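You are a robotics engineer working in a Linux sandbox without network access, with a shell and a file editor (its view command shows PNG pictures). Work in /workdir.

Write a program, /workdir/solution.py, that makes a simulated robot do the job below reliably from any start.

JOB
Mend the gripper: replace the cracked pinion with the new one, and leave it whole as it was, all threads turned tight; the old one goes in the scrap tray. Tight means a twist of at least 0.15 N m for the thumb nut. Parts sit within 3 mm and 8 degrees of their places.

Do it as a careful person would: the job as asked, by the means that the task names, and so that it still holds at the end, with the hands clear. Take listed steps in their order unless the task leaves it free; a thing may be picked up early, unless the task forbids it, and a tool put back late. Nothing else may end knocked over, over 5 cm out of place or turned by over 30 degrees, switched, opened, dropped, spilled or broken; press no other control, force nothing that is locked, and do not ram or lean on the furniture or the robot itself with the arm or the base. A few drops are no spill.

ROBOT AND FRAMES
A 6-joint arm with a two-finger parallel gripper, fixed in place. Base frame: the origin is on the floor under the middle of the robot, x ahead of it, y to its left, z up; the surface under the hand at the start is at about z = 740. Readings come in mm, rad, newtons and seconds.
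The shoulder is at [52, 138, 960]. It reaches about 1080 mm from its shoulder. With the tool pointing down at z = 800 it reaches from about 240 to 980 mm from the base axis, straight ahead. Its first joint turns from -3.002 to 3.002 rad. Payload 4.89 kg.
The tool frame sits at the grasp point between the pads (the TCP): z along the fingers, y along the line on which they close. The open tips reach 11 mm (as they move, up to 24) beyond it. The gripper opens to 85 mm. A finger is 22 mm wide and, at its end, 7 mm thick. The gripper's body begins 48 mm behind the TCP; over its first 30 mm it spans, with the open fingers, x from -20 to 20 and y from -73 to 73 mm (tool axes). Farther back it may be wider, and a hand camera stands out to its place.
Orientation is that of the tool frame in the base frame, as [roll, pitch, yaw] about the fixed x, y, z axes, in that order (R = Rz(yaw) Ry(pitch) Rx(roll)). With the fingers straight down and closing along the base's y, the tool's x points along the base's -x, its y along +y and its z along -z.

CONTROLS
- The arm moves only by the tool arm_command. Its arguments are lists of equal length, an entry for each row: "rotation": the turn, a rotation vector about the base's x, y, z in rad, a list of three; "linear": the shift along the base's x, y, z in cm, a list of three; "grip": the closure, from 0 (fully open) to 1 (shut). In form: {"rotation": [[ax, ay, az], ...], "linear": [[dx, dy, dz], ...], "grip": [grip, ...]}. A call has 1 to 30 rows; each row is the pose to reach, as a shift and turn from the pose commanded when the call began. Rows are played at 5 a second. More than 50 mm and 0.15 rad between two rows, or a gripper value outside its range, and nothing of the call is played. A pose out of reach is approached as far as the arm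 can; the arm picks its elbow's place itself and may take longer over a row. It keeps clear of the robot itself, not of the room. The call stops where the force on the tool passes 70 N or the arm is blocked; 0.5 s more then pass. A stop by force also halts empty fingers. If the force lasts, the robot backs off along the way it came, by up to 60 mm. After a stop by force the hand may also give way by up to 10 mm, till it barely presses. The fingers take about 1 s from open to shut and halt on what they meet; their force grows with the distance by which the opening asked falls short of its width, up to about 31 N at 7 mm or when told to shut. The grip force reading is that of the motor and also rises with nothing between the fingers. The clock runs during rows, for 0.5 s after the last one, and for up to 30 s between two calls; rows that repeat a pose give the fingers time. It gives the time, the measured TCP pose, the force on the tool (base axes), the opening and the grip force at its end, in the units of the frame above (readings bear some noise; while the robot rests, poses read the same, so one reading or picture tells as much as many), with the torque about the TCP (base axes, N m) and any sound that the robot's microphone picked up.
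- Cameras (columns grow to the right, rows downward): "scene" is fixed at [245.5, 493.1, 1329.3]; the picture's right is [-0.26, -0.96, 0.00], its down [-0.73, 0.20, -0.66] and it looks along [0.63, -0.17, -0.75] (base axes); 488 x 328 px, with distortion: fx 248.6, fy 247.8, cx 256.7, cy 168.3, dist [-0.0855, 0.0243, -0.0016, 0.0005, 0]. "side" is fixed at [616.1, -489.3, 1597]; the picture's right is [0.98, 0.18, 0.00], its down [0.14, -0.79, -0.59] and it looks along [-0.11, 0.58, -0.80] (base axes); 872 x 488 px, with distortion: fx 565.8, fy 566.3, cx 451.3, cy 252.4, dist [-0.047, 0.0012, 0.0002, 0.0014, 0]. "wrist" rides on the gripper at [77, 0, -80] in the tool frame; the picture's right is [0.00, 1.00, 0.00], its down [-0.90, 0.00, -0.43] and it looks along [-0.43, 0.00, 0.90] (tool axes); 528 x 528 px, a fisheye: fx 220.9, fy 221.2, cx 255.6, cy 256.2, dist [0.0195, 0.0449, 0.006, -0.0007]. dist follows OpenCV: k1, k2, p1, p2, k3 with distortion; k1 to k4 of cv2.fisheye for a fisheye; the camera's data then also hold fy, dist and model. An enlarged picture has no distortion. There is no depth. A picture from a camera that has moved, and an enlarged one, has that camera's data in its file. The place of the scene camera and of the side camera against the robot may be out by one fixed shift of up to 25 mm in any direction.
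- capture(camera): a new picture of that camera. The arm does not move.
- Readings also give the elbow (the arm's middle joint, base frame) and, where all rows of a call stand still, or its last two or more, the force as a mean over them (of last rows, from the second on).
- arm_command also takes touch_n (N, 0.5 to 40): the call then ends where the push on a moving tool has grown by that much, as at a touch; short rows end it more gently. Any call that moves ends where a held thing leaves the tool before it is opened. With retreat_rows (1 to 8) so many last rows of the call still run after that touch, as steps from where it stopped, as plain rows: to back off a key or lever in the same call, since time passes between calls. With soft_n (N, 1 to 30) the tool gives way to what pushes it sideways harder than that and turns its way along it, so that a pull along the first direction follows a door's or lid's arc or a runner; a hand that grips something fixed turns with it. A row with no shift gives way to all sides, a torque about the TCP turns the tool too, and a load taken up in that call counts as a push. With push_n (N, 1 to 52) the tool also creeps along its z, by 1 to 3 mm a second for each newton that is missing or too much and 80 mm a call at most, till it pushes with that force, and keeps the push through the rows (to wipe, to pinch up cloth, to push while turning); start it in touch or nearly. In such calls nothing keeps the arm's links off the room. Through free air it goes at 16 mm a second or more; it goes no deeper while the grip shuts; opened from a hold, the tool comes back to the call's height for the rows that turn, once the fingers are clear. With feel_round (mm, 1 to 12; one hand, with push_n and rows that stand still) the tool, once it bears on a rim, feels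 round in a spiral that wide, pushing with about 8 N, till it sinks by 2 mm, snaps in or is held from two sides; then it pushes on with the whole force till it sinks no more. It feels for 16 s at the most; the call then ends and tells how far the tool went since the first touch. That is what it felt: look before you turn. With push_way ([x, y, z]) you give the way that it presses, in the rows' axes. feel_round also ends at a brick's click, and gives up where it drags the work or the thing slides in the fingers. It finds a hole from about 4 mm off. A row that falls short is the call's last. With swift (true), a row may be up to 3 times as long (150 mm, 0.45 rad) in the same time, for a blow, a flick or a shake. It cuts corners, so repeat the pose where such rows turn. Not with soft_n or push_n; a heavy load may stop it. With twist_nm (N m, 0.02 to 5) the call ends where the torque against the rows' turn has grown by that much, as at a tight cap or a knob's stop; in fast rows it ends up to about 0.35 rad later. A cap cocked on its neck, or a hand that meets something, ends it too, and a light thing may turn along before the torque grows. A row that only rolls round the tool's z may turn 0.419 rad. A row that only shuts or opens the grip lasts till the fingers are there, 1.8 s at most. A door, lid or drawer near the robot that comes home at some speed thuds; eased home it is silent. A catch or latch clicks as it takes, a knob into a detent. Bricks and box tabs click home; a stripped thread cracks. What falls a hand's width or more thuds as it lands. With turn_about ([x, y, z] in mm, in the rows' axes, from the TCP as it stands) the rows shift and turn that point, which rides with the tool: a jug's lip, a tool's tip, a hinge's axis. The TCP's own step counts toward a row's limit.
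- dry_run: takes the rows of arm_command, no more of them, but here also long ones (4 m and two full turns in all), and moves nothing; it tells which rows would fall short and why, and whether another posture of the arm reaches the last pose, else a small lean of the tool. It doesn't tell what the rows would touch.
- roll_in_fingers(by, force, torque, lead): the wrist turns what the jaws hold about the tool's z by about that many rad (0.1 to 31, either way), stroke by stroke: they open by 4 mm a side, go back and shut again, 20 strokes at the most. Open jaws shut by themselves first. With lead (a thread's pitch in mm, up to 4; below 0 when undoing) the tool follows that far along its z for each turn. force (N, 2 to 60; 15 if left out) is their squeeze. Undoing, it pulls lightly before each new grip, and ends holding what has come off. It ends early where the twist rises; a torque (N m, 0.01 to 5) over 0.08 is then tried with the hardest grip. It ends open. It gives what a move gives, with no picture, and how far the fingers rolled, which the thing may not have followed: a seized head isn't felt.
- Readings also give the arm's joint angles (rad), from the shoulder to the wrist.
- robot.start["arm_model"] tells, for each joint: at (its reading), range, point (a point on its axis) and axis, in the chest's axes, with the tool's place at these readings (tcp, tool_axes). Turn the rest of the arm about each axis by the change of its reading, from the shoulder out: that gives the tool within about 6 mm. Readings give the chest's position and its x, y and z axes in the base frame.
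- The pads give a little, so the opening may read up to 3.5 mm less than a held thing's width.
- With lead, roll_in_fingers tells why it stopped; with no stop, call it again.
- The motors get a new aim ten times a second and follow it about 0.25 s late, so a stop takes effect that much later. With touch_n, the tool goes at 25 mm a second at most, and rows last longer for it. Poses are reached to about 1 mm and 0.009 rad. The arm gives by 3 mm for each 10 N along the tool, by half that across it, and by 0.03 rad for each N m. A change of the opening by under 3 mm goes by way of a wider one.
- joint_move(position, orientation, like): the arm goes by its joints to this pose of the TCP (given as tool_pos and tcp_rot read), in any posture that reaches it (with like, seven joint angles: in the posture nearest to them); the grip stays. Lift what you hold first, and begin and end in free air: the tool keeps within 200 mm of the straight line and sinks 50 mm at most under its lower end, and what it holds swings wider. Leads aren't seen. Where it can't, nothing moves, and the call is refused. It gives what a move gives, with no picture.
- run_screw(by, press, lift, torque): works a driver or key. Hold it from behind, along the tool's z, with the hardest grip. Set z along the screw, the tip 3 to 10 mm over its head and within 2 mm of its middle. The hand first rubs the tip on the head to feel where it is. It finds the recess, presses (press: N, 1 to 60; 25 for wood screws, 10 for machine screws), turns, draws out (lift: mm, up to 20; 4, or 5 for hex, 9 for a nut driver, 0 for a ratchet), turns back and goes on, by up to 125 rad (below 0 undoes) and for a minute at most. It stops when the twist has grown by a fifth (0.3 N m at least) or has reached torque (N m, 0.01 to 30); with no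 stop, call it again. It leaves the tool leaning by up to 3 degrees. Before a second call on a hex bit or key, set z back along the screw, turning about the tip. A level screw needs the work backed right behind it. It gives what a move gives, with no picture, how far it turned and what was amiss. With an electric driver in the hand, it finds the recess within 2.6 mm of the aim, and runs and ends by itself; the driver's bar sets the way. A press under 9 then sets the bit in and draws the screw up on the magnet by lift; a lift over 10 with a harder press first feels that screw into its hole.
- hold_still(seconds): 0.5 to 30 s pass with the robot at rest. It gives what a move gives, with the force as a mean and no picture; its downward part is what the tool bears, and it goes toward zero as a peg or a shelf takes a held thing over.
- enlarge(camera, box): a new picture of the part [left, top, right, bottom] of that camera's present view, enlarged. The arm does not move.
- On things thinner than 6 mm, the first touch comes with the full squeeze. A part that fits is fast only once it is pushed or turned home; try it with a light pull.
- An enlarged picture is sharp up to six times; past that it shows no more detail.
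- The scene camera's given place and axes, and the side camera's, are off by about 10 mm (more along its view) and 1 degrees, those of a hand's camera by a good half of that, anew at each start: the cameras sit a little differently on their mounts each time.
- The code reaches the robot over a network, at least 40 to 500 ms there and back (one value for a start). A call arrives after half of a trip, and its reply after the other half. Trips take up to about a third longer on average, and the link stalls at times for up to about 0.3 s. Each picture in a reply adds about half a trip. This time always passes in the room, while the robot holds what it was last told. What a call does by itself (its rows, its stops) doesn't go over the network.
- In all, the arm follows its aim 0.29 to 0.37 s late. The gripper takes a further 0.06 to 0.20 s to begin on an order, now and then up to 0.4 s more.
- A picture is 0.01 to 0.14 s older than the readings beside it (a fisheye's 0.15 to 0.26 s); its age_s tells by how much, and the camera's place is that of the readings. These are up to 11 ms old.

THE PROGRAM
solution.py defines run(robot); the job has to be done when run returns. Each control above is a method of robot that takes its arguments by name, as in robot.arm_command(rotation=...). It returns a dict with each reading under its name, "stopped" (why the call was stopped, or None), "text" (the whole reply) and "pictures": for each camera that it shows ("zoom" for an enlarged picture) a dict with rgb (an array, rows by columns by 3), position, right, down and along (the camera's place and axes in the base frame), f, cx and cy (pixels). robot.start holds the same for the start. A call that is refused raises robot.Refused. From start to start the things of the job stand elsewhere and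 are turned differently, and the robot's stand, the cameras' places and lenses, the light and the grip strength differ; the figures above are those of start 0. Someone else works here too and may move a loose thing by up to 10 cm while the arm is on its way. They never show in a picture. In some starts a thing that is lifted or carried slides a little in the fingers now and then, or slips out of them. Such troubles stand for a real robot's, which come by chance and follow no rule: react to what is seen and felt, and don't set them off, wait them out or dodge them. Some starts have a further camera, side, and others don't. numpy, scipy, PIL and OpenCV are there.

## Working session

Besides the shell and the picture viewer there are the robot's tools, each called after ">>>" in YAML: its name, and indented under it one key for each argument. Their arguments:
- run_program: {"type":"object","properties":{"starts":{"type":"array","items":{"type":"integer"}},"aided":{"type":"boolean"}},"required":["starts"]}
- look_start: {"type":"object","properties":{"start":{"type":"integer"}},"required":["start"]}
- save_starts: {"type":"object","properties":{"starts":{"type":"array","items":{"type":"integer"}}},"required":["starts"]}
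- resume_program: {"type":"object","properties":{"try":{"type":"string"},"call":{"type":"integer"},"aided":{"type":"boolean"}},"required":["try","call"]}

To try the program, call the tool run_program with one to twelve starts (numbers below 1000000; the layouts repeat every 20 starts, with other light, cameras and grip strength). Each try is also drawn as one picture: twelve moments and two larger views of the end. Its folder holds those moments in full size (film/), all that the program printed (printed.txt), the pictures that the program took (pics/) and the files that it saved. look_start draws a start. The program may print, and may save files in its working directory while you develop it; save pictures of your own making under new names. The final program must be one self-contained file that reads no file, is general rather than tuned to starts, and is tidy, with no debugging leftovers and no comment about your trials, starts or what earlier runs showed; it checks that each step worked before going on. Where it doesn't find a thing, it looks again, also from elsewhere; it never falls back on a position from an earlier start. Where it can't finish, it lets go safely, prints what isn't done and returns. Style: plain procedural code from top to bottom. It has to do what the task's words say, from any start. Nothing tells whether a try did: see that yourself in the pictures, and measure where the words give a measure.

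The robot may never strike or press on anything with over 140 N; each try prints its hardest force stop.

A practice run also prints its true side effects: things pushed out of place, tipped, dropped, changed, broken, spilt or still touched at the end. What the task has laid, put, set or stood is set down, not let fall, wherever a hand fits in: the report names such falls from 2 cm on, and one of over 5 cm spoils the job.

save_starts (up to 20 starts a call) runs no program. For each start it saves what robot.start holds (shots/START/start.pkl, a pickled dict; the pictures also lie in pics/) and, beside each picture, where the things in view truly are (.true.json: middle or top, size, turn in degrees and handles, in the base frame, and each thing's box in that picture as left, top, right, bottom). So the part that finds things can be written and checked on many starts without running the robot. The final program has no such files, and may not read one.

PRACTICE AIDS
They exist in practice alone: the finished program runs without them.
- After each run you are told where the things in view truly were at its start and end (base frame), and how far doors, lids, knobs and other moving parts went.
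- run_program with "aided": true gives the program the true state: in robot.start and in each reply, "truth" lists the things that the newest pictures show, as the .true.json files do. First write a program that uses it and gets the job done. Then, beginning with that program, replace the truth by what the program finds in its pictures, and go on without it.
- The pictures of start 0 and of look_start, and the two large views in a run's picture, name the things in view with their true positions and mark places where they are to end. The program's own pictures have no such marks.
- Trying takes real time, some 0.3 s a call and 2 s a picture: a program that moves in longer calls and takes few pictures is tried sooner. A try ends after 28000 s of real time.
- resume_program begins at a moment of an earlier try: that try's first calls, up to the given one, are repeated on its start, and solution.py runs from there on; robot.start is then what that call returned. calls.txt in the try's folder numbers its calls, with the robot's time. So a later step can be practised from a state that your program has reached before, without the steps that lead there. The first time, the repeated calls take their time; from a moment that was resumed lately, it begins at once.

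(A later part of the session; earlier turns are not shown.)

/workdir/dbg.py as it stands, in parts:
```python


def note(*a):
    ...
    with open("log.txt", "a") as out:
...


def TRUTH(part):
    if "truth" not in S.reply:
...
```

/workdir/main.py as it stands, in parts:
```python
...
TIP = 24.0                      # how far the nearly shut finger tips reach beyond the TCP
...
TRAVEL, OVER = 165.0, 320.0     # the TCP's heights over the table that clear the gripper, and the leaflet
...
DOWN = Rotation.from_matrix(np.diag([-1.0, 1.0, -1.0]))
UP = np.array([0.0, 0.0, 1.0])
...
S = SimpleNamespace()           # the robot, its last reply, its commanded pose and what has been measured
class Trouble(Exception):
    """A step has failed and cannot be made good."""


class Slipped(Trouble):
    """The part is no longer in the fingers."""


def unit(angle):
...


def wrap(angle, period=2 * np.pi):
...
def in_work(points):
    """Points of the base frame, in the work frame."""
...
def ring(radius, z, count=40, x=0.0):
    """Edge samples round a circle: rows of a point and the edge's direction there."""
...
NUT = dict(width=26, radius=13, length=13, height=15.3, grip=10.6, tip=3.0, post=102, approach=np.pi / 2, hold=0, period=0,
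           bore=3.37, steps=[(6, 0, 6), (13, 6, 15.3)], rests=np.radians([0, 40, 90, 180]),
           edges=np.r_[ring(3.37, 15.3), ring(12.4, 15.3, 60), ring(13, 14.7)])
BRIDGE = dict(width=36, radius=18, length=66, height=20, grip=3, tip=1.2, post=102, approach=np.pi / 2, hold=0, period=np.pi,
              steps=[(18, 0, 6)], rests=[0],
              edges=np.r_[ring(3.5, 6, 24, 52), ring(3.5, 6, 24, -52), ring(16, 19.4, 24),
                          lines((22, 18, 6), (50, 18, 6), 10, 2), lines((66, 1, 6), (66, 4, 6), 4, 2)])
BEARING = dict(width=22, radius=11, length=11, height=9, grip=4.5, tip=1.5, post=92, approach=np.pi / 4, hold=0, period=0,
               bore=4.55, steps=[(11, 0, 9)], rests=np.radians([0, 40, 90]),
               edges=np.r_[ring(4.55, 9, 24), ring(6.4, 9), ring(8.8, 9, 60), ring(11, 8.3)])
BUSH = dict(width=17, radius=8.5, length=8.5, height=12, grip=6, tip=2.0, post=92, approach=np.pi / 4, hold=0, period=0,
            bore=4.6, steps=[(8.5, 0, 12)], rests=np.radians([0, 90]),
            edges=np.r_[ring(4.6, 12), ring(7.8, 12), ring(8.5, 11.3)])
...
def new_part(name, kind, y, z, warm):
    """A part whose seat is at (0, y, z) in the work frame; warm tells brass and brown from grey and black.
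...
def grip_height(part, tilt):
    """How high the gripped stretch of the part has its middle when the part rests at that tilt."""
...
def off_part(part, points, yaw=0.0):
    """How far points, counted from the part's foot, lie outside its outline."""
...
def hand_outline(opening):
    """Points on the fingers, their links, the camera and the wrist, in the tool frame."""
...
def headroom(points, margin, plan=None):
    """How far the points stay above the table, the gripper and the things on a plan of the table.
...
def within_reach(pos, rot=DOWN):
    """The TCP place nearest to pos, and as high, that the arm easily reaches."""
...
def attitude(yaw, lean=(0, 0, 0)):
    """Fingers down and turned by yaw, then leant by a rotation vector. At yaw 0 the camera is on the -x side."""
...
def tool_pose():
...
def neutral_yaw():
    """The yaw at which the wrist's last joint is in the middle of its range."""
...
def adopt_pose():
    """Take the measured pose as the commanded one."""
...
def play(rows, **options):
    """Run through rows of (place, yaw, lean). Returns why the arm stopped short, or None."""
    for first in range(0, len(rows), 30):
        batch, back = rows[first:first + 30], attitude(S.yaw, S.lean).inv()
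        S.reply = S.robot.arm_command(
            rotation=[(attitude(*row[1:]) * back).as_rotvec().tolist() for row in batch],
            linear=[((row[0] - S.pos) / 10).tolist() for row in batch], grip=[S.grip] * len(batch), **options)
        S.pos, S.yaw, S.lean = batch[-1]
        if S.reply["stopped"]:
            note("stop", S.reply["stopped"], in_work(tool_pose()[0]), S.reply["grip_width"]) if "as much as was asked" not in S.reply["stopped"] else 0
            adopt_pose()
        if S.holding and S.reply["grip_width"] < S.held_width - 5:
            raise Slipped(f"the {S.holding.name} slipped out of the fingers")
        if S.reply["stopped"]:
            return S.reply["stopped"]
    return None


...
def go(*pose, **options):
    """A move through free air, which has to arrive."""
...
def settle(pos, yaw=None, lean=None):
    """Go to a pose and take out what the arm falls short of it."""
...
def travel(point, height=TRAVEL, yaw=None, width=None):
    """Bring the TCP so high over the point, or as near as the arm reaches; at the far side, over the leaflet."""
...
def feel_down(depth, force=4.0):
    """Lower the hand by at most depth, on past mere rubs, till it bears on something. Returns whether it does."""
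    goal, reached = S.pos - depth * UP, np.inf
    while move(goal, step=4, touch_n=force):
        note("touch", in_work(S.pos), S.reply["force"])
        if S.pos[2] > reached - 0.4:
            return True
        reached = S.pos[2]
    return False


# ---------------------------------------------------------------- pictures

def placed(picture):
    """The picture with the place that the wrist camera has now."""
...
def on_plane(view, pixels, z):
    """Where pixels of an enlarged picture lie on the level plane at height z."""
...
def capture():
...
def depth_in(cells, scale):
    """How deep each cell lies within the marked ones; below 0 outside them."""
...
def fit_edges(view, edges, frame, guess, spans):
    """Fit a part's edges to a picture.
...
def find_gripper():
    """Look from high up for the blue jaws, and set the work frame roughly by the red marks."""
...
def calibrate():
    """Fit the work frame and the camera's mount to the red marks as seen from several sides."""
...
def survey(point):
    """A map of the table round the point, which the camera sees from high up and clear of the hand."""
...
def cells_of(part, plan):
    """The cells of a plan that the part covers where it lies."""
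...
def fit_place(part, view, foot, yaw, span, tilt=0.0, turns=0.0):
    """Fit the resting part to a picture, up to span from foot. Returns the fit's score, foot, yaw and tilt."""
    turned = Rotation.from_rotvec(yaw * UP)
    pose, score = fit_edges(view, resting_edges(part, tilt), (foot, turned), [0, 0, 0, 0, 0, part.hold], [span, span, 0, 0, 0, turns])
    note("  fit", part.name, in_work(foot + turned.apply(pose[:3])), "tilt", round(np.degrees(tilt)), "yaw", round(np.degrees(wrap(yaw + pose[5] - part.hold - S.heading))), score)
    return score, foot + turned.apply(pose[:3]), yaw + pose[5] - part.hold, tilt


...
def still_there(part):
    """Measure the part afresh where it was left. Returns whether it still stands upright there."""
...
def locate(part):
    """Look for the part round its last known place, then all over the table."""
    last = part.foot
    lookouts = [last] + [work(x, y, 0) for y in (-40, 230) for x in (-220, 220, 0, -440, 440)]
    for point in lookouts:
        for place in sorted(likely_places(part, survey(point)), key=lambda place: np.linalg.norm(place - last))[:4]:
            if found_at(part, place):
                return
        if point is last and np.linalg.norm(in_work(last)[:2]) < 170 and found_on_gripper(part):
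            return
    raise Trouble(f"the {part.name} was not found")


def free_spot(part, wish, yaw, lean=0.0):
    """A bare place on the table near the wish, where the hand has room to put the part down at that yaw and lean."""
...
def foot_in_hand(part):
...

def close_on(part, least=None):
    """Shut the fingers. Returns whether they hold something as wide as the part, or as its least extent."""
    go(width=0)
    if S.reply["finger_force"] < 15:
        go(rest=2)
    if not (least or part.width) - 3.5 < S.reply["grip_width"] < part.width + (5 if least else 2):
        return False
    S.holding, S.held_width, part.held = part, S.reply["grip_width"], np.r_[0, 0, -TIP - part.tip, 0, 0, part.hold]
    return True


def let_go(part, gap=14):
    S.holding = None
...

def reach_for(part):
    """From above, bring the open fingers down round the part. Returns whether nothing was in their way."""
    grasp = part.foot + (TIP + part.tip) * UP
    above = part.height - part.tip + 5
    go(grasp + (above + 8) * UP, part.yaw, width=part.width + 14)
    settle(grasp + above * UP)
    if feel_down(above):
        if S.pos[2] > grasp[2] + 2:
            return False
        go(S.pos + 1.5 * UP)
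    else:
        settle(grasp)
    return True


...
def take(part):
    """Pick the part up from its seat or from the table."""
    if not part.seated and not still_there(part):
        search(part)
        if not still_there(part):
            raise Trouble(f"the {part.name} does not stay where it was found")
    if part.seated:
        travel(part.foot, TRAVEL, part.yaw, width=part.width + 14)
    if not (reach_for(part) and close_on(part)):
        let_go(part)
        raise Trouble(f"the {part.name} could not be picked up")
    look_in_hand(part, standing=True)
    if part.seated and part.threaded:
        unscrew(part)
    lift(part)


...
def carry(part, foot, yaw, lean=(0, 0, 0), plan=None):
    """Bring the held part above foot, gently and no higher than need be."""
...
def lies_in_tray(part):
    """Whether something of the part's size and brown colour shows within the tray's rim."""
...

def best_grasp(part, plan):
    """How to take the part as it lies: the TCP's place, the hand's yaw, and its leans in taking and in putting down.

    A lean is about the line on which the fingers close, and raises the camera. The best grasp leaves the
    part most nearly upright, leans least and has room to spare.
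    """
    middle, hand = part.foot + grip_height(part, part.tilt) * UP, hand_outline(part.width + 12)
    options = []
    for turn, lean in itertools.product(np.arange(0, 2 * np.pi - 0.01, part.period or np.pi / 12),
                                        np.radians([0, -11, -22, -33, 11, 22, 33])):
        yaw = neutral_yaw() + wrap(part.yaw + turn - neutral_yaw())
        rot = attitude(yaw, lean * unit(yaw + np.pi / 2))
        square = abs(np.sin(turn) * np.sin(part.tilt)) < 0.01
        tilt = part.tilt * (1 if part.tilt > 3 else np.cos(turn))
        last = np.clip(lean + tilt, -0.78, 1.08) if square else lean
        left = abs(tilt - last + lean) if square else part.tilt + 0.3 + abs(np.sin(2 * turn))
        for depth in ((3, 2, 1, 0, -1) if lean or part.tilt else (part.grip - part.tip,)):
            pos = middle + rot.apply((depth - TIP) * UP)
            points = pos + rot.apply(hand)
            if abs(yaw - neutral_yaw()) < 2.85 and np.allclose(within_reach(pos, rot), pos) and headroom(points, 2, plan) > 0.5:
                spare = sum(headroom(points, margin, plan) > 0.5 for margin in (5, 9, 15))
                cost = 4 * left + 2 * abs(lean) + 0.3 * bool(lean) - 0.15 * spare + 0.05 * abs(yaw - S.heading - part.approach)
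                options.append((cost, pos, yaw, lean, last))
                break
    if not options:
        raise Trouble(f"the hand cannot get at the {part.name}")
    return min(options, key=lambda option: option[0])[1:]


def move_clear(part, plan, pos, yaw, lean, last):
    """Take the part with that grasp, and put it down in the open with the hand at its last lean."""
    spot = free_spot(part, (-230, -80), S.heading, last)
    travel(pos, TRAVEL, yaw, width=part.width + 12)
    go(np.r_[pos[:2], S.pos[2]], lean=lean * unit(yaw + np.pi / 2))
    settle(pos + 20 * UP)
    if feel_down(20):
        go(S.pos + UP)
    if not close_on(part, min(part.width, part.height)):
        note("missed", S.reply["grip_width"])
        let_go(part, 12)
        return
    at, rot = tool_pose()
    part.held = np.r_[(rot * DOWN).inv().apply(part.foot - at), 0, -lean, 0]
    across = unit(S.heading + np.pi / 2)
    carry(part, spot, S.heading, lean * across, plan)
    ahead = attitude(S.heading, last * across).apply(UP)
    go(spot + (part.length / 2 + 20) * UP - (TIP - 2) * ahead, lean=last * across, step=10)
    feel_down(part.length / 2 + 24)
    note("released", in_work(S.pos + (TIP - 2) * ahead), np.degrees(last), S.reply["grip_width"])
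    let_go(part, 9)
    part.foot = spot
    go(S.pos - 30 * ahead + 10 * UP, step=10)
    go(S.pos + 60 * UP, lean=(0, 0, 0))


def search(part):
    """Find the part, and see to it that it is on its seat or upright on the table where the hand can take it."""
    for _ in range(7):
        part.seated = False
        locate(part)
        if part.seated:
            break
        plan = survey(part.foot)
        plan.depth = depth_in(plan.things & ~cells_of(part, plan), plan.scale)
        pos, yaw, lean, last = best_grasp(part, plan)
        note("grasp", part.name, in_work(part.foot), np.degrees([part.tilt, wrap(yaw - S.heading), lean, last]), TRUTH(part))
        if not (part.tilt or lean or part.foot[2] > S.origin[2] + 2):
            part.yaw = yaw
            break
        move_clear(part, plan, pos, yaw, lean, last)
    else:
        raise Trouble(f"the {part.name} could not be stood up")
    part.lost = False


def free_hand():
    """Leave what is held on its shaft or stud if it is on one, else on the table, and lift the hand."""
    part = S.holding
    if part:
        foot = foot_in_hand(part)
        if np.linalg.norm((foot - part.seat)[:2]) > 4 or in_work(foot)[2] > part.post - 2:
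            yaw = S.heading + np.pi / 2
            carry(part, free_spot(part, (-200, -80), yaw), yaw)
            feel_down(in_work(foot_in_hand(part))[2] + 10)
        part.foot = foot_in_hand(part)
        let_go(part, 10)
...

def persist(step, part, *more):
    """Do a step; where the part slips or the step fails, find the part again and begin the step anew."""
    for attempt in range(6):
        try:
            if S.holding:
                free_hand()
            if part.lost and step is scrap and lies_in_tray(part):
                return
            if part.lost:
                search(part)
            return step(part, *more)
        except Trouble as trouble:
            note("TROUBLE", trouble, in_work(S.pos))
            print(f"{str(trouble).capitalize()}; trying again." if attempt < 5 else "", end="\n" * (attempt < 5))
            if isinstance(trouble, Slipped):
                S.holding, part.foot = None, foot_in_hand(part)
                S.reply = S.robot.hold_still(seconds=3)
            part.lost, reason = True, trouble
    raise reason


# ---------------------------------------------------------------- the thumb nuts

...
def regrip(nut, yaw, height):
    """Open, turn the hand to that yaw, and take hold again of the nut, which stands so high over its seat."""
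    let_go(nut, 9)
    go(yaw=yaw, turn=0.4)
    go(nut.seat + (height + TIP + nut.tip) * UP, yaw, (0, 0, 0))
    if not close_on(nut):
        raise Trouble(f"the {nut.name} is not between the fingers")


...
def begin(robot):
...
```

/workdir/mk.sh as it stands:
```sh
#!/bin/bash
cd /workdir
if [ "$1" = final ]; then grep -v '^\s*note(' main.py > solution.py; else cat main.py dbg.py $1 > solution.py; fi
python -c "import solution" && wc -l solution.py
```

View /tmp/m.png

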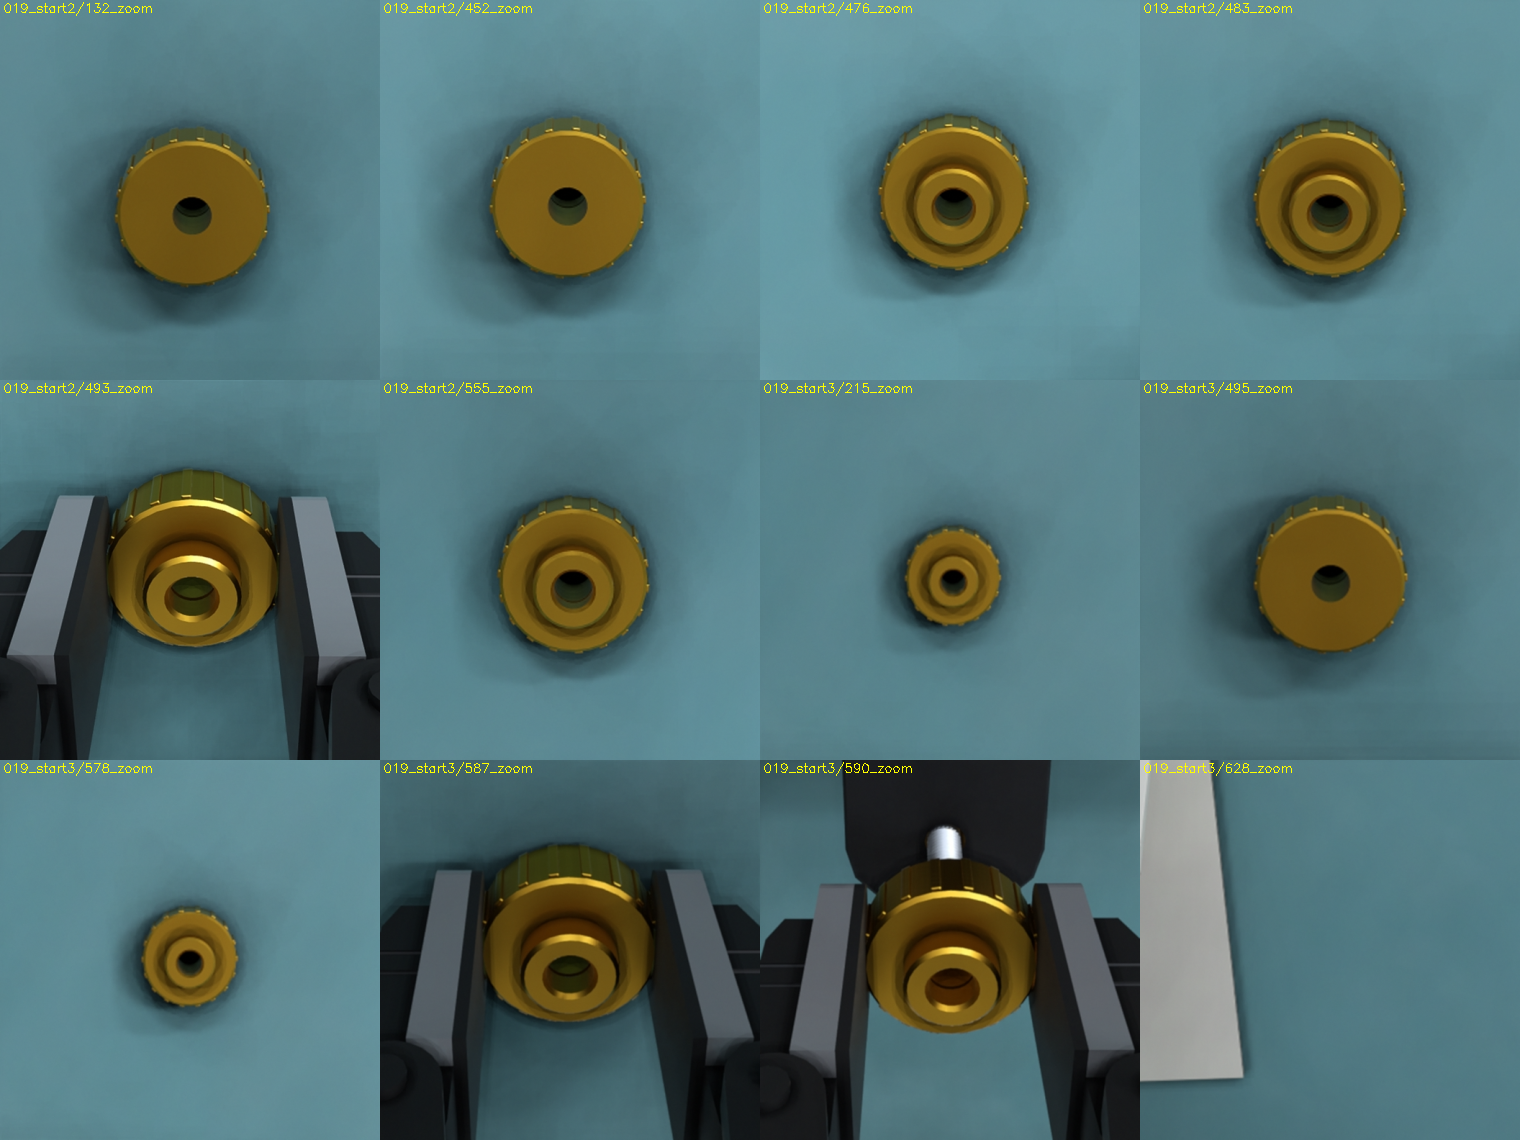

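```bash
cd /workdir && cat exp_drop.py | head -70; cat > /tmp/t1.py <<'E'
import sys; sys.path.insert(0,'/workdir')
import json, numpy as np, cv2
import main as M
from main import *
M.note=lambda *a:None
def load(f):
    j=json.load(open(f+'.json')); j['rgb']=cv2.imread(f+'.png')[...,::-1]; j['position']=np.array(j['position']); j['axes']=np.array([j['right'],j['down'],j['along']]).T; return j
I=Rotation.identity()
for f in ['019_start2/pics/476','019_start2/pics/555','019_start3/pics/215','019_start2/pics/132']:
    v=load('/workdir/runs/'+f+'_zoom'); h,w=v['rgb'].shape[:2]
    c=on_plane(v,[w/2,h/2],748.)*[1,1,0]+[0,0,740]
    p,s=fit_edges(v,np.r_[ring(12.4,9.3),ring(13,8.7)],(c,I),np.zeros(6),[7,7,0,0,0,0]); c=c+p[:3]
    print(f,s,v['rgb'].shape)
    for z in (15.3,9.3):
        print(z,[ (r,round(fit_edges(v,ring(r,z),(c,I),np.zeros(6),[0.01,0,0,0,0,0])[1],2)) for r in (3.4,3.9,4.4,5.5,6,6.3,6.6,6.9,7.2,7.6,8,8.5,9)])
E
python /tmp/t1.py
```

```text
def truth_of(name):
    r = S.robot.capture(camera="scene")
    T = r["truth"]
    T = T["things"] if isinstance(T, dict) else T
    return [(np.round(in_work(np.array(t["centre"]))), t.get("tilt")) for t in T if "centre" in t and name == t["name"]]


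def flat_drops(part, name, x):
    import os
    rng = np.random.default_rng(int.from_bytes(os.urandom(4), "little"))
    yaw = S.heading + np.pi / 2
    for height, speed in ((40, 20), (70, -20), (105, -20), (105, 0)):
        take(part)
        carry(part, work(x, -80, 0), yaw)
        way = np.array([1.0, 0, 0]) * np.sign(x) * speed if speed > 0 else np.array([0, 0, speed * rng.choice([-1, 1])])
        p0 = np.array([x, -80, height]) - 2.5 * way
        go(*pose_for(part, work(*p0), yaw), step=15)
        rows = [pose_for(part, work(*(p0 + k * way)), yaw)[0] - S.pos for k in (1, 2, 3, 4)]
        S.holding = None
        opened = 1 - (part.width + 12) / 85
        S.reply = S.robot.arm_command(rotation=[[0, 0, 0]] * 4, linear=[(r / 10).tolist() for r in rows], grip=[1, 1, opened, opened])
        S.grip = opened
        adopt_pose()
        S.robot.hold_still(seconds=4)
        travel(work(0, -50, 0), 200, yaw)
        T = truth_of(name)
        T = [t for t in T if t[0][2] < 30]
        t = min(T, key=lambda t: np.linalg.norm(t[0][:2] - [x, -80])) if T else None
        note("DROP", part.name, height, way, t)
        if t is None or t[1] > 5 or np.linalg.norm(t[0][:2] - [x, -80]) > 90:
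            return
        part.foot, part.yaw = work(t[0][0], t[0][1], 0), yaw


def run(robot):
    import os
    rng = np.random.default_rng(int.from_bytes(os.urandom(4), "little"))
    begin(robot)
    try:
        find_gripper()
        calibrate()
        NUT["approach"] = np.pi / 2
        nuts = [new_part("near thumb nut", NUT, -52, 88), new_part("far thumb nut", NUT, 52, 88)]
        part = new_part("bearing bridge", BRIDGE, 0, 82)
        flat_drops(nuts[0], "thumb nut", 260)
        flat_drops(nuts[1], "thumb nut", 160)
        take(part)
        way, h = [((110, 0), 114), ((0, -128), 107), ((75, -95), 114)][rng.integers(3)]
        x, y = rng.uniform(0.05, 1) * np.array(way)
        go(pose_for(part, work(0, 0, h), S.yaw)[0], step=10)
        go(*pose_for(part, work(x, y, h), S.yaw), step=10)
        S.holding = None
        go(width=part.width + 7)
        S.robot.hold_still(seconds=1)
        go(S.pos + 100 * UP)
        travel(work(0, 0, 0), 260)
        enlarge(work(0, -20, 40), 150)
        note("DROP", part.name, x, y, h, truth_of("bearing bridge"), truth_of("gripper jaw"))
    except Trouble as trouble:
        print("Not done:", trouble)
019_start2/pics/476 0.5603342180478686 (528, 528, 3)
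15.3 [(3.4, np.float64(0.48)), (3.9, np.float64(0.42)), (4.4, np.float64(0.29)), (5.5, np.float64(0.35)), (6, np.float64(0.36)), (6.3, np.float64(0.44)), (6.6, np.float64(0.48)), (6.9, np.float64(0.47)), (7.2, np.float64(0.48)), (7.6, np.float64(0.48)), (8, np.float64(0.47)), (8.5, np.float64(0.34)), (9, np.float64(0.27))]
9.3 [(3.4, np.float64(0.57)), (3.9, np.float64(0.39)), (4.4, np.float64(0.35)), (5.5, np.float64(0.35)), (6, np.float64(0.29)), (6.3, np.float64(0.36)), (6.6, np.float64(0.46)), (6.9, np.float64(0.53)), (7.2, np.float64(0.55)), (7.6, np.float64(0.42)), (8, np.float64(0.46)), (8.5, np.float64(0.39)), (9, np.float64(0.39))]
019_start2/pics/555 0.5212745638289491 (528, 528, 3)
15.3 [(3.4, np.float64(0.52)), (3.9, np.float64(0.47)), (4.4, np.float64(0.3)), (5.5, np.float64(0.36)), (6, np.float64(0.33)), (6.3, np.float64(0.43)), (6.6, np.float64(0.45)), (6.9, np.float64(0.47)), (7.2, np.float64(0.48)), (7.6, np.float64(0.46)), (8, np.float64(0.45)), (8.5, np.float64(0.33)), (9, np.float64(0.27))]
9.3 [(3.4, np.float64(0.55)), (3.9, np.float64(0.41)), (4.4, np.float64(0.26)), (5.5, np.float64(0.34)), (6, np.float64(0.3)), (6.3, np.float64(0.36)), (6.6, np.float64(0.42)), (6.9, np.float64(0.46)), (7.2, np.float64(0.51)), (7.6, np.float64(0.51)), (8, np.float64(0.48)), (8.5, np.float64(0.4)), (9, np.float64(0.41))]
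019_start3/pics/215 0.5656146653646814 (528, 528, 3)
15.3 [(3.4, np.float64(0.73)), (3.9, np.float64(0.66)), (4.4, np.float64(0.35)), (5.5, np.float64(0.4)), (6, np.float64(0.38)), (6.3, np.float64(0.51)), (6.6, np.float64(0.6)), (6.9, np.float64(0.56)), (7.2, np.float64(0.5)), (7.6, np.float64(0.45)), (8, np.float64(0.46)), (8.5, np.float64(0.42)), (9, np.float64(0.38))]
9.3 [(3.4, np.float64(0.71)), (3.9, np.float64(0.52)), (4.4, np.float64(0.32)), (5.5, np.float64(0.43)), (6, np.float64(0.36)), (6.3, np.float64(0.45)), (6.6, np.float64(0.59)), (6.9, np.float64(0.62)), (7.2, np.float64(0.6)), (7.6, np.float64(0.45)), (8, np.float64(0.43)), (8.5, np.float64(0.32)), (9, np.float64(0.34))]
019_start2/pics/132 0.5504929583774568 (528, 528, 3)
15.3 [(3.4, np.float64(0.07)), (3.9, np.float64(0.1)), (4.4, np.float64(0.2)), (5.5, np.float64(0.14)), (6, np.float64(0.12)), (6.3, np.float64(0.11)), (6.6, np.float64(0.11)), (6.9, np.float64(0.09)), (7.2, np.float64(0.15)), (7.6, np.float64(0.19)), (8, np.float64(0.01)), (8.5, np.float64(0.0)), (9, np.float64(0.2))]
9.3 [(3.4, np.float64(0.79)), (3.9, np.float64(0.33)), (4.4, np.float64(0.22)), (5.5, np.float64(0.0)), (6, np.float64(0.0)), (6.3, np.float64(0.0)), (6.6, np.float64(0.01)), (6.9, np.float64(0.01)), (7.2, np.float64(0.0)), (7.6, np.float64(0.01)), (8, np.float64(0.01)), (8.5, np.float64(0.0)), (9, np.float64(0.01))]
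```

```bash
cd /workdir && cp main.py main_019.py && cat > edit2.py <<'E'
import re
s=open('main.py').read()
def rep(a,b,n=1):
    global s
    assert s.count(a)>=1,a
    assert n==0 or s.count(a)==n,(a,s.count(a))
    s=s.replace(a,b)
def func(name,new):
    global s
    m=re.search(r'^def %s\(.*?(?=^\n\n|\Z)'%name,s,re.S|re.M); assert m,name
    s=s[:m.start()]+new.strip('\n')+'\n'+s[m.end():]
rep('steps=[(6, 0, 6), (13, 6, 15.3)]','steps=[(7, 0, 6), (13, 6, 15.3)]')
rep('''    """A step has failed and cannot be made good."""


class Slipped(Trouble):
    """The part is no longer in the fingers."""
''','''    """A step has failed."""


class Slipped(Trouble):
    """The part is no longer in the fingers."""


class Lost(Trouble):
    """The part cannot be found or got at."""
''')
rep('''        if S.holding and S.reply["grip_width"] < S.held_width - 5:''','''        if S.holding and (S.reply["grip_width"] < S.held_width - 5 or "left the tool" in (S.reply["stopped"] or "")):''')
rep('''    note("  fit", part.name''','''    if part.threaded and not tilt:      # an upright nut shows no collar
        score -= max(fit_edges(view, ring(part.steps[0][0], part.height), (foot, turned), pose, [0.1, 0, 0, 0, 0, 0])[1] - 0.2, 0)
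    note("  fit", part.name''')
rep('''raise Trouble(f"the {part.name} was not found")''','''raise Lost(f"the {part.name} was not found")''')
func('close_on','''
def close_on(part, least=None):
    """Shut the fingers on something as wide as the part, or as its least extent; on anything else, open them again."""
    go(width=0)
    if S.reply["finger_force"] < 15:
        go(rest=2)
    if not (least or part.width) - 3.5 < S.reply["grip_width"] < part.width + (5 if least else 2):
        note("missed", S.reply["grip_width"])
        let_go(part, 9)
        raise Trouble(f"the {part.name} is not between the fingers")
    S.holding, S.held_width, part.held = part, S.reply["grip_width"], np.r_[0, 0, -TIP - part.tip, 0, 0, part.hold]
''')
rep('''    if not (reach_for(part) and close_on(part)):
        let_go(part)
        raise Trouble(f"the {part.name} could not be picked up")
''','''    reach_for(part)
    close_on(part)
''')
rep('''round the part. Returns whether nothing was in their way."""''','''round the part."""''')
rep('''            return False
        go(S.pos + 1.5 * UP)
    else:
        settle(grasp)
    return True
''','''            raise Trouble(f"something is in the fingers' way at the {part.name}")
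        go(S.pos + 1.5 * UP)
    else:
        settle(grasp)
''')
rep('''    if not close_on(nut):
        raise Trouble(f"the {nut.name} is not between the fingers")
''','''    close_on(nut)
''')
func('best_grasp','''
def best_grasp(part, plan):
    """How to take the part as it lies, or None.

    A grasp has the TCP's place, the hand's yaw, its opening, and its leans in taking and in putting down; a lean
    is about the line on which the fingers close, and raises the camera. The best one leaves the part most nearly
    upright, leans least, takes it in the pads' middle and has room to spare.
    """
    middle, grasps = part.foot + grip_height(part, part.tilt) * UP, []
    for turn, lean, aside, (gap, margin) in itertools.product(
            np.arange(0, 2 * np.pi - 0.01, part.period or np.pi / 12), np.radians([0, -11, -22, -33, 11, 22, 33]),
            (0, -4, 4, -7, 7), ((14, 10), (14, 4), (10, 2.5), (6, 1.5))):
        yaw = neutral_yaw() + wrap(part.yaw + turn - neutral_yaw())
        square = abs(np.sin(turn) * np.sin(part.tilt)) < 0.01
        tilt = part.tilt * (1 if part.tilt > 3 else np.cos(turn))
        last = np.clip(lean + tilt, -0.78, 1.08) if square else lean
        left = abs(tilt - last + lean) if square else part.tilt + 0.3 + abs(np.sin(2 * turn))
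        cost = 4 * left + 2 * abs(lean) + 0.1 * abs(aside) + 0.3 * bool(lean) + 2 / margin + 0.05 * abs(yaw - S.heading - part.approach)
        if abs(yaw - neutral_yaw()) < 2.85:
            grasps.append(SimpleNamespace(cost=cost, yaw=yaw, lean=lean, last=last, aside=aside, opening=part.width + gap, margin=margin))
    for grasp in sorted(grasps, key=lambda grasp: grasp.cost):
        rot = attitude(grasp.yaw, grasp.lean * unit(grasp.yaw + np.pi / 2))
        hand = rot.apply(hand_outline(grasp.opening))
        for depth in (3, 1.5, 0, -1) if grasp.lean or part.tilt else (part.grip - part.tip,):
            grasp.pos = middle + rot.apply([grasp.aside, 0, depth - TIP])
            if np.allclose(within_reach(grasp.pos, rot), grasp.pos) and headroom(grasp.pos + hand, grasp.margin, plan) > 0.5:
                return grasp
    return None
''')
func('move_clear','''
def move_clear(part, plan, grasp):
    """Take the part with that grasp, and put it down in the open with the hand at its last lean."""
    spot = free_spot(part, (-230, -80), S.heading, grasp.last)
    travel(grasp.pos, TRAVEL, grasp.yaw, width=grasp.opening)
    go(np.r_[grasp.pos[:2], S.pos[2]], lean=grasp.lean * unit(grasp.yaw + np.pi / 2))
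    settle(grasp.pos + 20 * UP)
    if feel_down(20):
        go(S.pos + UP)
    part.lost = True
    close_on(part, min(part.width, part.height))
    at, rot = tool_pose()
    part.held = np.r_[(rot * DOWN).inv().apply(part.foot - at), 0, -grasp.lean, 0]
    across = unit(S.heading + np.pi / 2)
    carry(part, spot, S.heading, grasp.lean * across, plan)
    ahead = attitude(S.heading, grasp.last * across).apply(UP)
    go(spot + (part.length / 2 + 20) * UP - (TIP - 2) * ahead, lean=grasp.last * across, step=10)
    feel_down(part.length / 2 + 24)
    note("released", in_work(S.pos + (TIP - 2) * ahead), np.degrees(grasp.last), S.reply["grip_width"])
    let_go(part, 9)
    part.foot = spot
    go(S.pos - 30 * ahead + 10 * UP, step=10)
    go(S.pos + 60 * UP, lean=(0, 0, 0))
''')
func('search','''
def search(part):
    """Find the part, and see to it that it is on its seat, or upright on the table with room for the hand.

    Where the hand cannot get at it, a part that stands next to it is moved first.
    """
    for _ in range(7):
        part.seated = False
        locate(part)
        if part.seated:
            break
        plan = survey(part.foot)
        crowd = [part] + [other for other in S.parts if other is not part and not other.seated
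                          and off_part(other, part.foot - other.foot, other.yaw) < part.length + 22]
        for thing in crowd:
            plan.depth = depth_in(plan.things & ~cells_of(thing, plan), plan.scale)
            grasp = (thing is part or still_there(thing)) and best_grasp(thing, plan)
            note("grasp", thing.name, in_work(thing.foot), np.degrees(thing.tilt), grasp and (np.degrees([wrap(grasp.yaw - S.heading), grasp.lean, grasp.last]), grasp.aside, grasp.margin), TRUTH(thing), KEEP(thing, plan))
            if grasp:
                break
        else:
            raise Lost(f"the hand cannot get at the {part.name}")
        if len(crowd) == 1 and grasp.margin >= 4 and not (part.tilt or grasp.lean or grasp.aside or part.foot[2] > S.origin[2] + 2):
            part.yaw = grasp.yaw
            break
        move_clear(thing, plan, grasp)
    else:
        raise Lost(f"the {part.name} could not be stood up")
    part.lost = False
''')
func('persist','''
def persist(step, part, *more):
    """Do a step; where the part slips or the step fails, find the part again and begin the step anew."""
    for tries_left in reversed(range(6)):
        try:
            if S.holding:
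                free_hand()
            if part.lost and step is scrap and lies_in_tray(part):
                return
            if part.lost:
                search(part)
            return step(part, *more)
        except Trouble as trouble:
            note("TROUBLE", trouble, in_work(S.pos))
            if isinstance(trouble, Slipped):
                S.holding.foot, S.holding = foot_in_hand(S.holding), None
                S.reply = S.robot.hold_still(seconds=3)
            if isinstance(trouble, Lost) or not tries_left:
                raise
            print(f"Trying again, as {trouble}.")
            part.lost = True
''')
open('main.py','w').write(s)
E
python edit2.py && cat >> dbg.py <<'E'


def KEEP(part, plan):
    import pickle
    if "truth" in S.reply:
        state = {k: v for k, v in vars(S).items() if k not in ("robot", "reply", "lens")}
        state["reply"] = {"joint angles": S.reply["joint angles"], "clock": S.reply["clock"]}
        pickle.dump((state, S.parts.index(part), plan), open(f"grasp_{S.reply['clock']:.0f}.pkl", "wb"))
    return ""
E
cat > exp_loop.py <<'E'


import os, sys, pickle
RNG = np.random.default_rng(int.from_bytes(os.urandom(4), "little"))
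real_play, real_look = play, look_down_on
ARMED = []


def look_down_on(foot, yaw, radius, width=None):
    view = real_look(foot, yaw, radius, width)
    T = S.robot.capture(camera="wrist")["truth"]
    T = T["things"] if isinstance(T, dict) else T
    pickle.dump((view, foot, yaw, T, S.origin, S.heading), open(f"view_{S.reply['clock']:.0f}.pkl", "wb"))
    return view


def play(rows, **options):
    part = S.holding
    if ARMED and sys._getframe(1).f_code.co_name == "carry":
        ARMED.clear()
        rows = rows[:RNG.integers(4, len(rows) - 1)]
        if len(rows) > 30:
            real_play(rows[:-30]); rows = rows[-30:]
        back = attitude(S.yaw, S.lean).inv()
        S.reply = S.robot.arm_command(rotation=[(attitude(*r[1:]) * back).as_rotvec().tolist() for r in rows],
                                      linear=[((r[0] - S.pos) / 10).tolist() for r in rows],
                                      grip=[1] * (len(rows) - 2) + [1 - (part.width + 10) / 85] * 2)
        adopt_pose()
        S.grip = 1 - (part.width + 10) / 85
        note("INJECT", part.name, in_work(foot_in_hand(part)))
        S.robot.hold_still(seconds=6)
        note("  lies", TRUTH(part))
        raise Slipped(f"the {part.name} was let fall")
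    return real_play(rows, **options)


def drop_once(part, done):
    if not done:
        take(part)
        done.append(1)
        ARMED.append(1)
        carry(part, part.seat, S.heading + part.approach)


def run(robot):
    begin(robot)
    find_gripper()
    calibrate()
    nuts = [new_part("near thumb nut", NUT, -52, 88, True), new_part("far thumb nut", NUT, 52, 88, True)]
    stack = [new_part("bearing bridge", BRIDGE, 0, 82, False), new_part("bearing", BEARING, 0, 81, False),
             new_part("spacer bush", BUSH, 0, 69, True)]
    for part, wish, drops in zip(nuts + stack, ((0, -105), (-115, 75), (170, -5), (58, -110), (-56, -110)), (3, 3, 0, 3, 3)):
        try:
            persist(park, part, wish)
            for _ in range(drops):
                persist(drop_once, part, [])
                note("RECOVERED", part.name)
                persist(park, part, wish)
        except Trouble as trouble:
            print("Not done:", trouble)
            note("FAILED", trouble)
            free_hand()
E
./mk.sh exp_loop.py
```

```text
1244 solution.py
```

>>> run_program:
  starts: [0,1,2,3,4,5]
  aided: true

```text
start 0: the program ran to its end; ended at 1278 s after 780 calls; force stops 0; side effects: none; picture: runs/020_start0/film.png
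truly, at the start (base frame, mm): gripper jaw middle [552.0, 156.0, 815.0], turned -45.0 degrees; gripper jaw middle [594.0, 141.0, 815.0], turned 135.0 degrees; new pinion middle [323.0, 320.0, 752.0], turned -69.0 degrees; bearing bridge middle [573.0, 148.0, 832.0], turned -45.0 degrees; thumb nut middle [536.0, 112.0, 835.0], turned -45.0 degrees; thumb nut middle [610.0, 185.0, 835.0], turned -45.0 degrees; cracked pinion middle [573.0, 148.0, 797.0], turned -45.0 degrees; scrap top [820.0, -99.0, 744.0], turned -48.0 degrees; leaflet middle [798.0, 355.0, 873.0], turned -63.0 degrees
truly, at the end (base frame, mm): gripper jaw middle [553.0, 156.0, 815.0], turned -45.0 degrees; gripper jaw middle [594.0, 141.0, 815.0], turned 135.0 degrees; new pinion middle [323.0, 320.0, 752.0], turned -69.0 degrees; spacer bush middle [406.0, 246.0, 746.0], turned -28.0 degrees; shaft bearing middle [387.0, 292.0, 744.0], turned -175.0 degrees; bearing bridge middle [687.0, 26.0, 750.0], turned -45.0 degrees; thumb nut middle [446.0, 142.0, 747.0], turned 152.0 degrees; thumb nut middle [351.0, 254.0, 747.0], turned 126.0 degrees; cracked pinion middle [573.0, 148.0, 797.0], turned -45.0 degrees; scrap top [822.0, -101.0, 744.0], turned -48.0 degrees; scrap tray middle [822.0, -101.0, 755.0], turned -48.0 degrees; leaflet middle [798.0, 355.0, 873.0], turned -63.0 degrees
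Trying again, as the near thumb nut was let fall.
Trying again, as the near thumb nut is not between the fingers.
Trying again, as the near thumb nut was let fall.
Trying again, as the near thumb nut was let fall.
Trying again, as the far thumb nut was let fall.
Trying again, as the far thumb nut was let fall.
Trying again, as the far thumb nut was let fall.
Trying again, as the bearing was let fall.
Trying again, as the bearing was let fall.
Trying again, as the bearing was let fall.
Trying again, as the spacer bush was let fall.
Not done: the spacer bush was not found

start 1: the program ran to its end; ended at 1496 s after 856 calls; force stops 0; side effects: none; picture: runs/020_start1/film.png
truly, at the start (base frame, mm): gripper jaw middle [517.0, 262.0, 815.0], turned -45.0 degrees; gripper jaw middle [558.0, 247.0, 815.0], turned 135.0 degrees; new pinion middle [484.0, 447.0, 752.0], turned -109.0 degrees; bearing bridge middle [537.0, 254.0, 832.0], turned -45.0 degrees; thumb nut middle [501.0, 218.0, 835.0], turned -45.0 degrees; thumb nut middle [574.0, 291.0, 835.0], turned -45.0 degrees; cracked pinion middle [537.0, 254.0, 797.0], turned -45.0 degrees; scrap top [785.0, 7.0, 744.0], turned -48.0 degrees; scrap tray middle [785.0, 7.0, 755.0], turned -48.0 degrees
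truly, at the end (base frame, mm): gripper jaw middle [517.0, 262.0, 815.0], turned -45.0 degrees; gripper jaw middle [558.0, 247.0, 815.0], turned 135.0 degrees; new pinion middle [484.0, 447.0, 752.0], turned -109.0 degrees; spacer bush middle [388.0, 263.0, 746.0], turned 129.0 degrees; shaft bearing middle [334.0, 385.0, 744.0], turned -151.0 degrees; bearing bridge middle [652.0, 129.0, 750.0], turned -45.0 degrees; thumb nut middle [354.0, 330.0, 747.0], turned 85.0 degrees; thumb nut middle [383.0, 386.0, 747.0], turned 30.0 degrees; cracked pinion middle [537.0, 254.0, 797.0], turned -45.0 degrees; scrap top [785.0, 7.0, 744.0], turned -48.0 degrees; leaflet middle [755.0, 418.0, 873.0], turned -40.0 degrees
Trying again, as the near thumb nut was let fall.
Trying again, as the near thumb nut was let fall.
Trying again, as the near thumb nut was let fall.
Trying again, as the far thumb nut was let fall.
Trying again, as the far thumb nut was let fall.
Trying again, as the far thumb nut was let fall.
Trying again, as the bearing was let fall.
Trying again, as the bearing was let fall.
Trying again, as the bearing was let fall.
Trying again, as the spacer bush was let fall.
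Trying again, as the spacer bush was let fall.
Trying again, as the spacer bush was let fall.

start 2: the program ran to its end; ended at 1533 s after 881 calls; force stops 0; side effects: none; picture: runs/020_start2/film.png
truly, at the start (base frame, mm): gripper jaw middle [623.0, 156.0, 815.0], turned -45.0 degrees; gripper jaw middle [664.0, 141.0, 815.0], turned 135.0 degrees; new pinion middle [416.0, 362.0, 752.0], turned -157.0 degrees; bearing bridge middle [643.0, 148.0, 832.0], turned -45.0 degrees; thumb nut middle [607.0, 112.0, 835.0], turned -45.0 degrees; thumb nut middle [680.0, 185.0, 835.0], turned -45.0 degrees; cracked pinion middle [643.0, 148.0, 797.0], turned -45.0 degrees; scrap top [891.0, -99.0, 744.0], turned -48.0 degrees
truly, at the end (base frame, mm): gripper jaw middle [623.0, 156.0, 815.0], turned -45.0 degrees; gripper jaw middle [664.0, 141.0, 815.0], turned 135.0 degrees; new pinion middle [416.0, 362.0, 752.0], turned -157.0 degrees; spacer bush middle [514.0, 138.0, 746.0], turned -5.0 degrees; shaft bearing middle [588.0, 125.0, 752.0], turned -107.0 degrees; bearing bridge middle [758.0, 26.0, 750.0], turned -45.0 degrees; thumb nut middle [427.0, 232.0, 747.0], turned -40.0 degrees; thumb nut middle [412.0, 287.0, 747.0], turned 142.0 degrees; cracked pinion middle [644.0, 148.0, 797.0], turned -45.0 degrees; scrap top [891.0, -99.0, 744.0], turned -48.0 degrees; scrap tray middle [891.0, -99.0, 755.0], turned -48.0 degrees; leaflet middle [958.0, 350.0, 873.0], turned -41.0 degrees
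Trying again, as the near thumb nut was let fall.
Trying again, as the near thumb nut was let fall.
Trying again, as the near thumb nut was let fall.
Trying again, as the far thumb nut is not between the fingers.
Trying again, as the far thumb nut was let fall.
Trying again, as the far thumb nut was let fall.
Trying again, as the far thumb nut was let fall.
Trying again, as the bearing was let fall.
Trying again, as the bearing was let fall.
Trying again, as the bearing was let fall.
Not done: the hand cannot get at the bearing
Trying again, as the spacer bush was let fall.
Trying again, as the spacer bush was let fall.
Not done: the hand cannot get at the spacer bush

start 3: the program ran to its end; ended at 1295 s after 805 calls; force stops 0; side effects: gr nut0 on the floor; picture: runs/020_start3/film.png
truly, at the start (base frame, mm): gripper jaw middle [658.0, 120.0, 815.0], turned -45.0 degrees; gripper jaw middle [700.0, 106.0, 815.0], turned 135.0 degrees; new pinion middle [386.0, 324.0, 752.0], turned 114.0 degrees; bearing bridge middle [679.0, 113.0, 832.0], turned -45.0 degrees; thumb nut middle [642.0, 76.0, 835.0], turned -45.0 degrees; thumb nut middle [716.0, 150.0, 835.0], turned -45.0 degrees; cracked pinion middle [679.0, 113.0, 797.0], turned -45.0 degrees; scrap top [926.0, -135.0, 744.0], turned -48.0 degrees
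truly, at the end (base frame, mm): gripper jaw middle [658.0, 120.0, 815.0], turned -45.0 degrees; gripper jaw middle [700.0, 106.0, 815.0], turned 135.0 degrees; new pinion middle [386.0, 324.0, 752.0], turned 114.0 degrees; spacer bush middle [473.0, 157.0, 746.0], turned 64.0 degrees; shaft bearing middle [437.0, 255.0, 744.0], turned -137.0 degrees; bearing bridge middle [797.0, -13.0, 750.0], turned -45.0 degrees; thumb nut middle [86.0, -571.0, 13.0], turned -127.0 degrees; thumb nut middle [465.0, 211.0, 747.0], turned 66.0 degrees; cracked pinion middle [679.0, 113.0, 797.0], turned -45.0 degrees; scrap top [926.0, -135.0, 744.0], turned -48.0 degrees
Trying again, as the near thumb nut was let fall.
Trying again, as the near thumb nut was let fall.
Trying again, as the near thumb nut slipped out of the fingers.
Not done: the near thumb nut was not found
Trying again, as the far thumb nut was let fall.
Trying again, as the far thumb nut was let fall.
Trying again, as the far thumb nut was let fall.
Trying again, as the bearing was let fall.
Trying again, as the bearing was let fall.
Trying again, as the bearing was let fall.
Trying again, as the spacer bush was let fall.
Trying again, as the spacer bush was let fall.
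Trying again, as the spacer bush was let fall.

start 4: the program ran to its end; ended at 1114 s after 648 calls; force stops 1, the hardest at 70 N; side effects: none; picture: runs/020_start4/film.png
truly, at the start (base frame, mm): gripper jaw middle [729.0, 191.0, 815.0], turned -45.0 degrees; gripper jaw middle [770.0, 177.0, 815.0], turned 135.0 degrees; new pinion middle [706.0, 378.0, 752.0], turned -166.0 degrees; bearing bridge middle [750.0, 184.0, 832.0], turned -45.0 degrees; thumb nut middle [713.0, 147.0, 835.0], turned -45.0 degrees; thumb nut middle [786.0, 221.0, 835.0], turned -45.0 degrees; cracked pinion middle [750.0, 184.0, 797.0], turned -45.0 degrees; scrap top [997.0, -64.0, 744.0], turned -48.0 degrees
truly, at the end (base frame, mm): gripper jaw middle [729.0, 191.0, 815.0], turned -45.0 degrees; gripper jaw middle [770.0, 177.0, 815.0], turned 135.0 degrees; new pinion middle [706.0, 378.0, 752.0], turned -166.0 degrees; spacer bush middle [723.0, 173.0, 801.0], turned -99.0 degrees; shaft bearing middle [538.0, 281.0, 744.0], turned 50.0 degrees; bearing bridge middle [864.0, 62.0, 750.0], turned -45.0 degrees; thumb nut middle [723.0, 69.0, 747.0], turned -35.0 degrees; thumb nut middle [797.0, 250.0, 747.0], turned -133.0 degrees; cracked pinion middle [750.0, 184.0, 797.0], turned -45.0 degrees; scrap top [997.0, -64.0, 744.0], turned -48.0 degrees; leaflet middle [1043.0, 416.0, 873.0], turned -55.0 degrees; scrap tray middle [997.0, -64.0, 755.0], turned -48.0 degrees
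Trying again, as the near thumb nut was let fall.
Trying again, as the near thumb nut was let fall.
Trying again, as the near thumb nut was let fall.
Trying again, as the far thumb nut was let fall.
Not done: the far thumb nut was not found
Trying again, as the bearing was let fall.
Trying again, as the bearing is not between the fingers.
Trying again, as the bearing was let fall.
Trying again, as the bearing was let fall.
Trying again, as the spacer bush was let fall.
Not done: the hand cannot get at the spacer bush

start 5: the program ran to its end; ended at 1545 s after 917 calls; force stops 0; side effects: none; picture: runs/020_start5/film.png
truly, at the start (base frame, mm): gripper jaw middle [587.0, 120.0, 815.0], turned -45.0 degrees; gripper jaw middle [629.0, 106.0, 815.0], turned 135.0 degrees; new pinion middle [483.0, 241.0, 752.0], turned -6.0 degrees; bearing bridge middle [608.0, 113.0, 832.0], turned -45.0 degrees; thumb nut middle [571.0, 76.0, 835.0], turned -45.0 degrees; thumb nut middle [645.0, 150.0, 835.0], turned -45.0 degrees; cracked pinion middle [608.0, 113.0, 797.0], turned -45.0 degrees; scrap top [856.0, -135.0, 744.0], turned -48.0 degrees
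truly, at the end (base frame, mm): gripper jaw middle [587.0, 120.0, 815.0], turned -45.0 degrees; gripper jaw middle [629.0, 106.0, 815.0], turned 135.0 degrees; new pinion middle [483.0, 241.0, 752.0], turned -6.0 degrees; spacer bush middle [345.0, 220.0, 746.0], turned 29.0 degrees; shaft bearing middle [403.0, 211.0, 759.0], turned -78.0 degrees; bearing bridge middle [722.0, -13.0, 750.0], turned -45.0 degrees; thumb nut middle [497.0, 105.0, 747.0], turned 63.0 degrees; thumb nut middle [394.0, 207.0, 747.0], turned 143.0 degrees; cracked pinion middle [608.0, 113.0, 797.0], turned -45.0 degrees; scrap top [856.0, -135.0, 744.0], turned -48.0 degrees
Trying again, as the near thumb nut slipped out of the fingers.
Trying again, as the near thumb nut was let fall.
Trying again, as the near thumb nut was let fall.
Trying again, as the near thumb nut slipped out of the fingers.
Trying again, as the near thumb nut was let fall.
Trying again, as the far thumb nut is not between the fingers.
Trying again, as the far thumb nut was let fall.
Trying again, as the far thumb nut was let fall.
Trying again, as the far thumb nut was let fall.
Trying again, as the bearing was let fall.
Trying again, as the bearing was let fall.
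Trying again, as the bearing was let fall.
Not done: the bearing was not found
Trying again, as the spacer bush was let fall.
Trying again, as the spacer bush was let fall.
Trying again, as the spacer bush was let fall.
```

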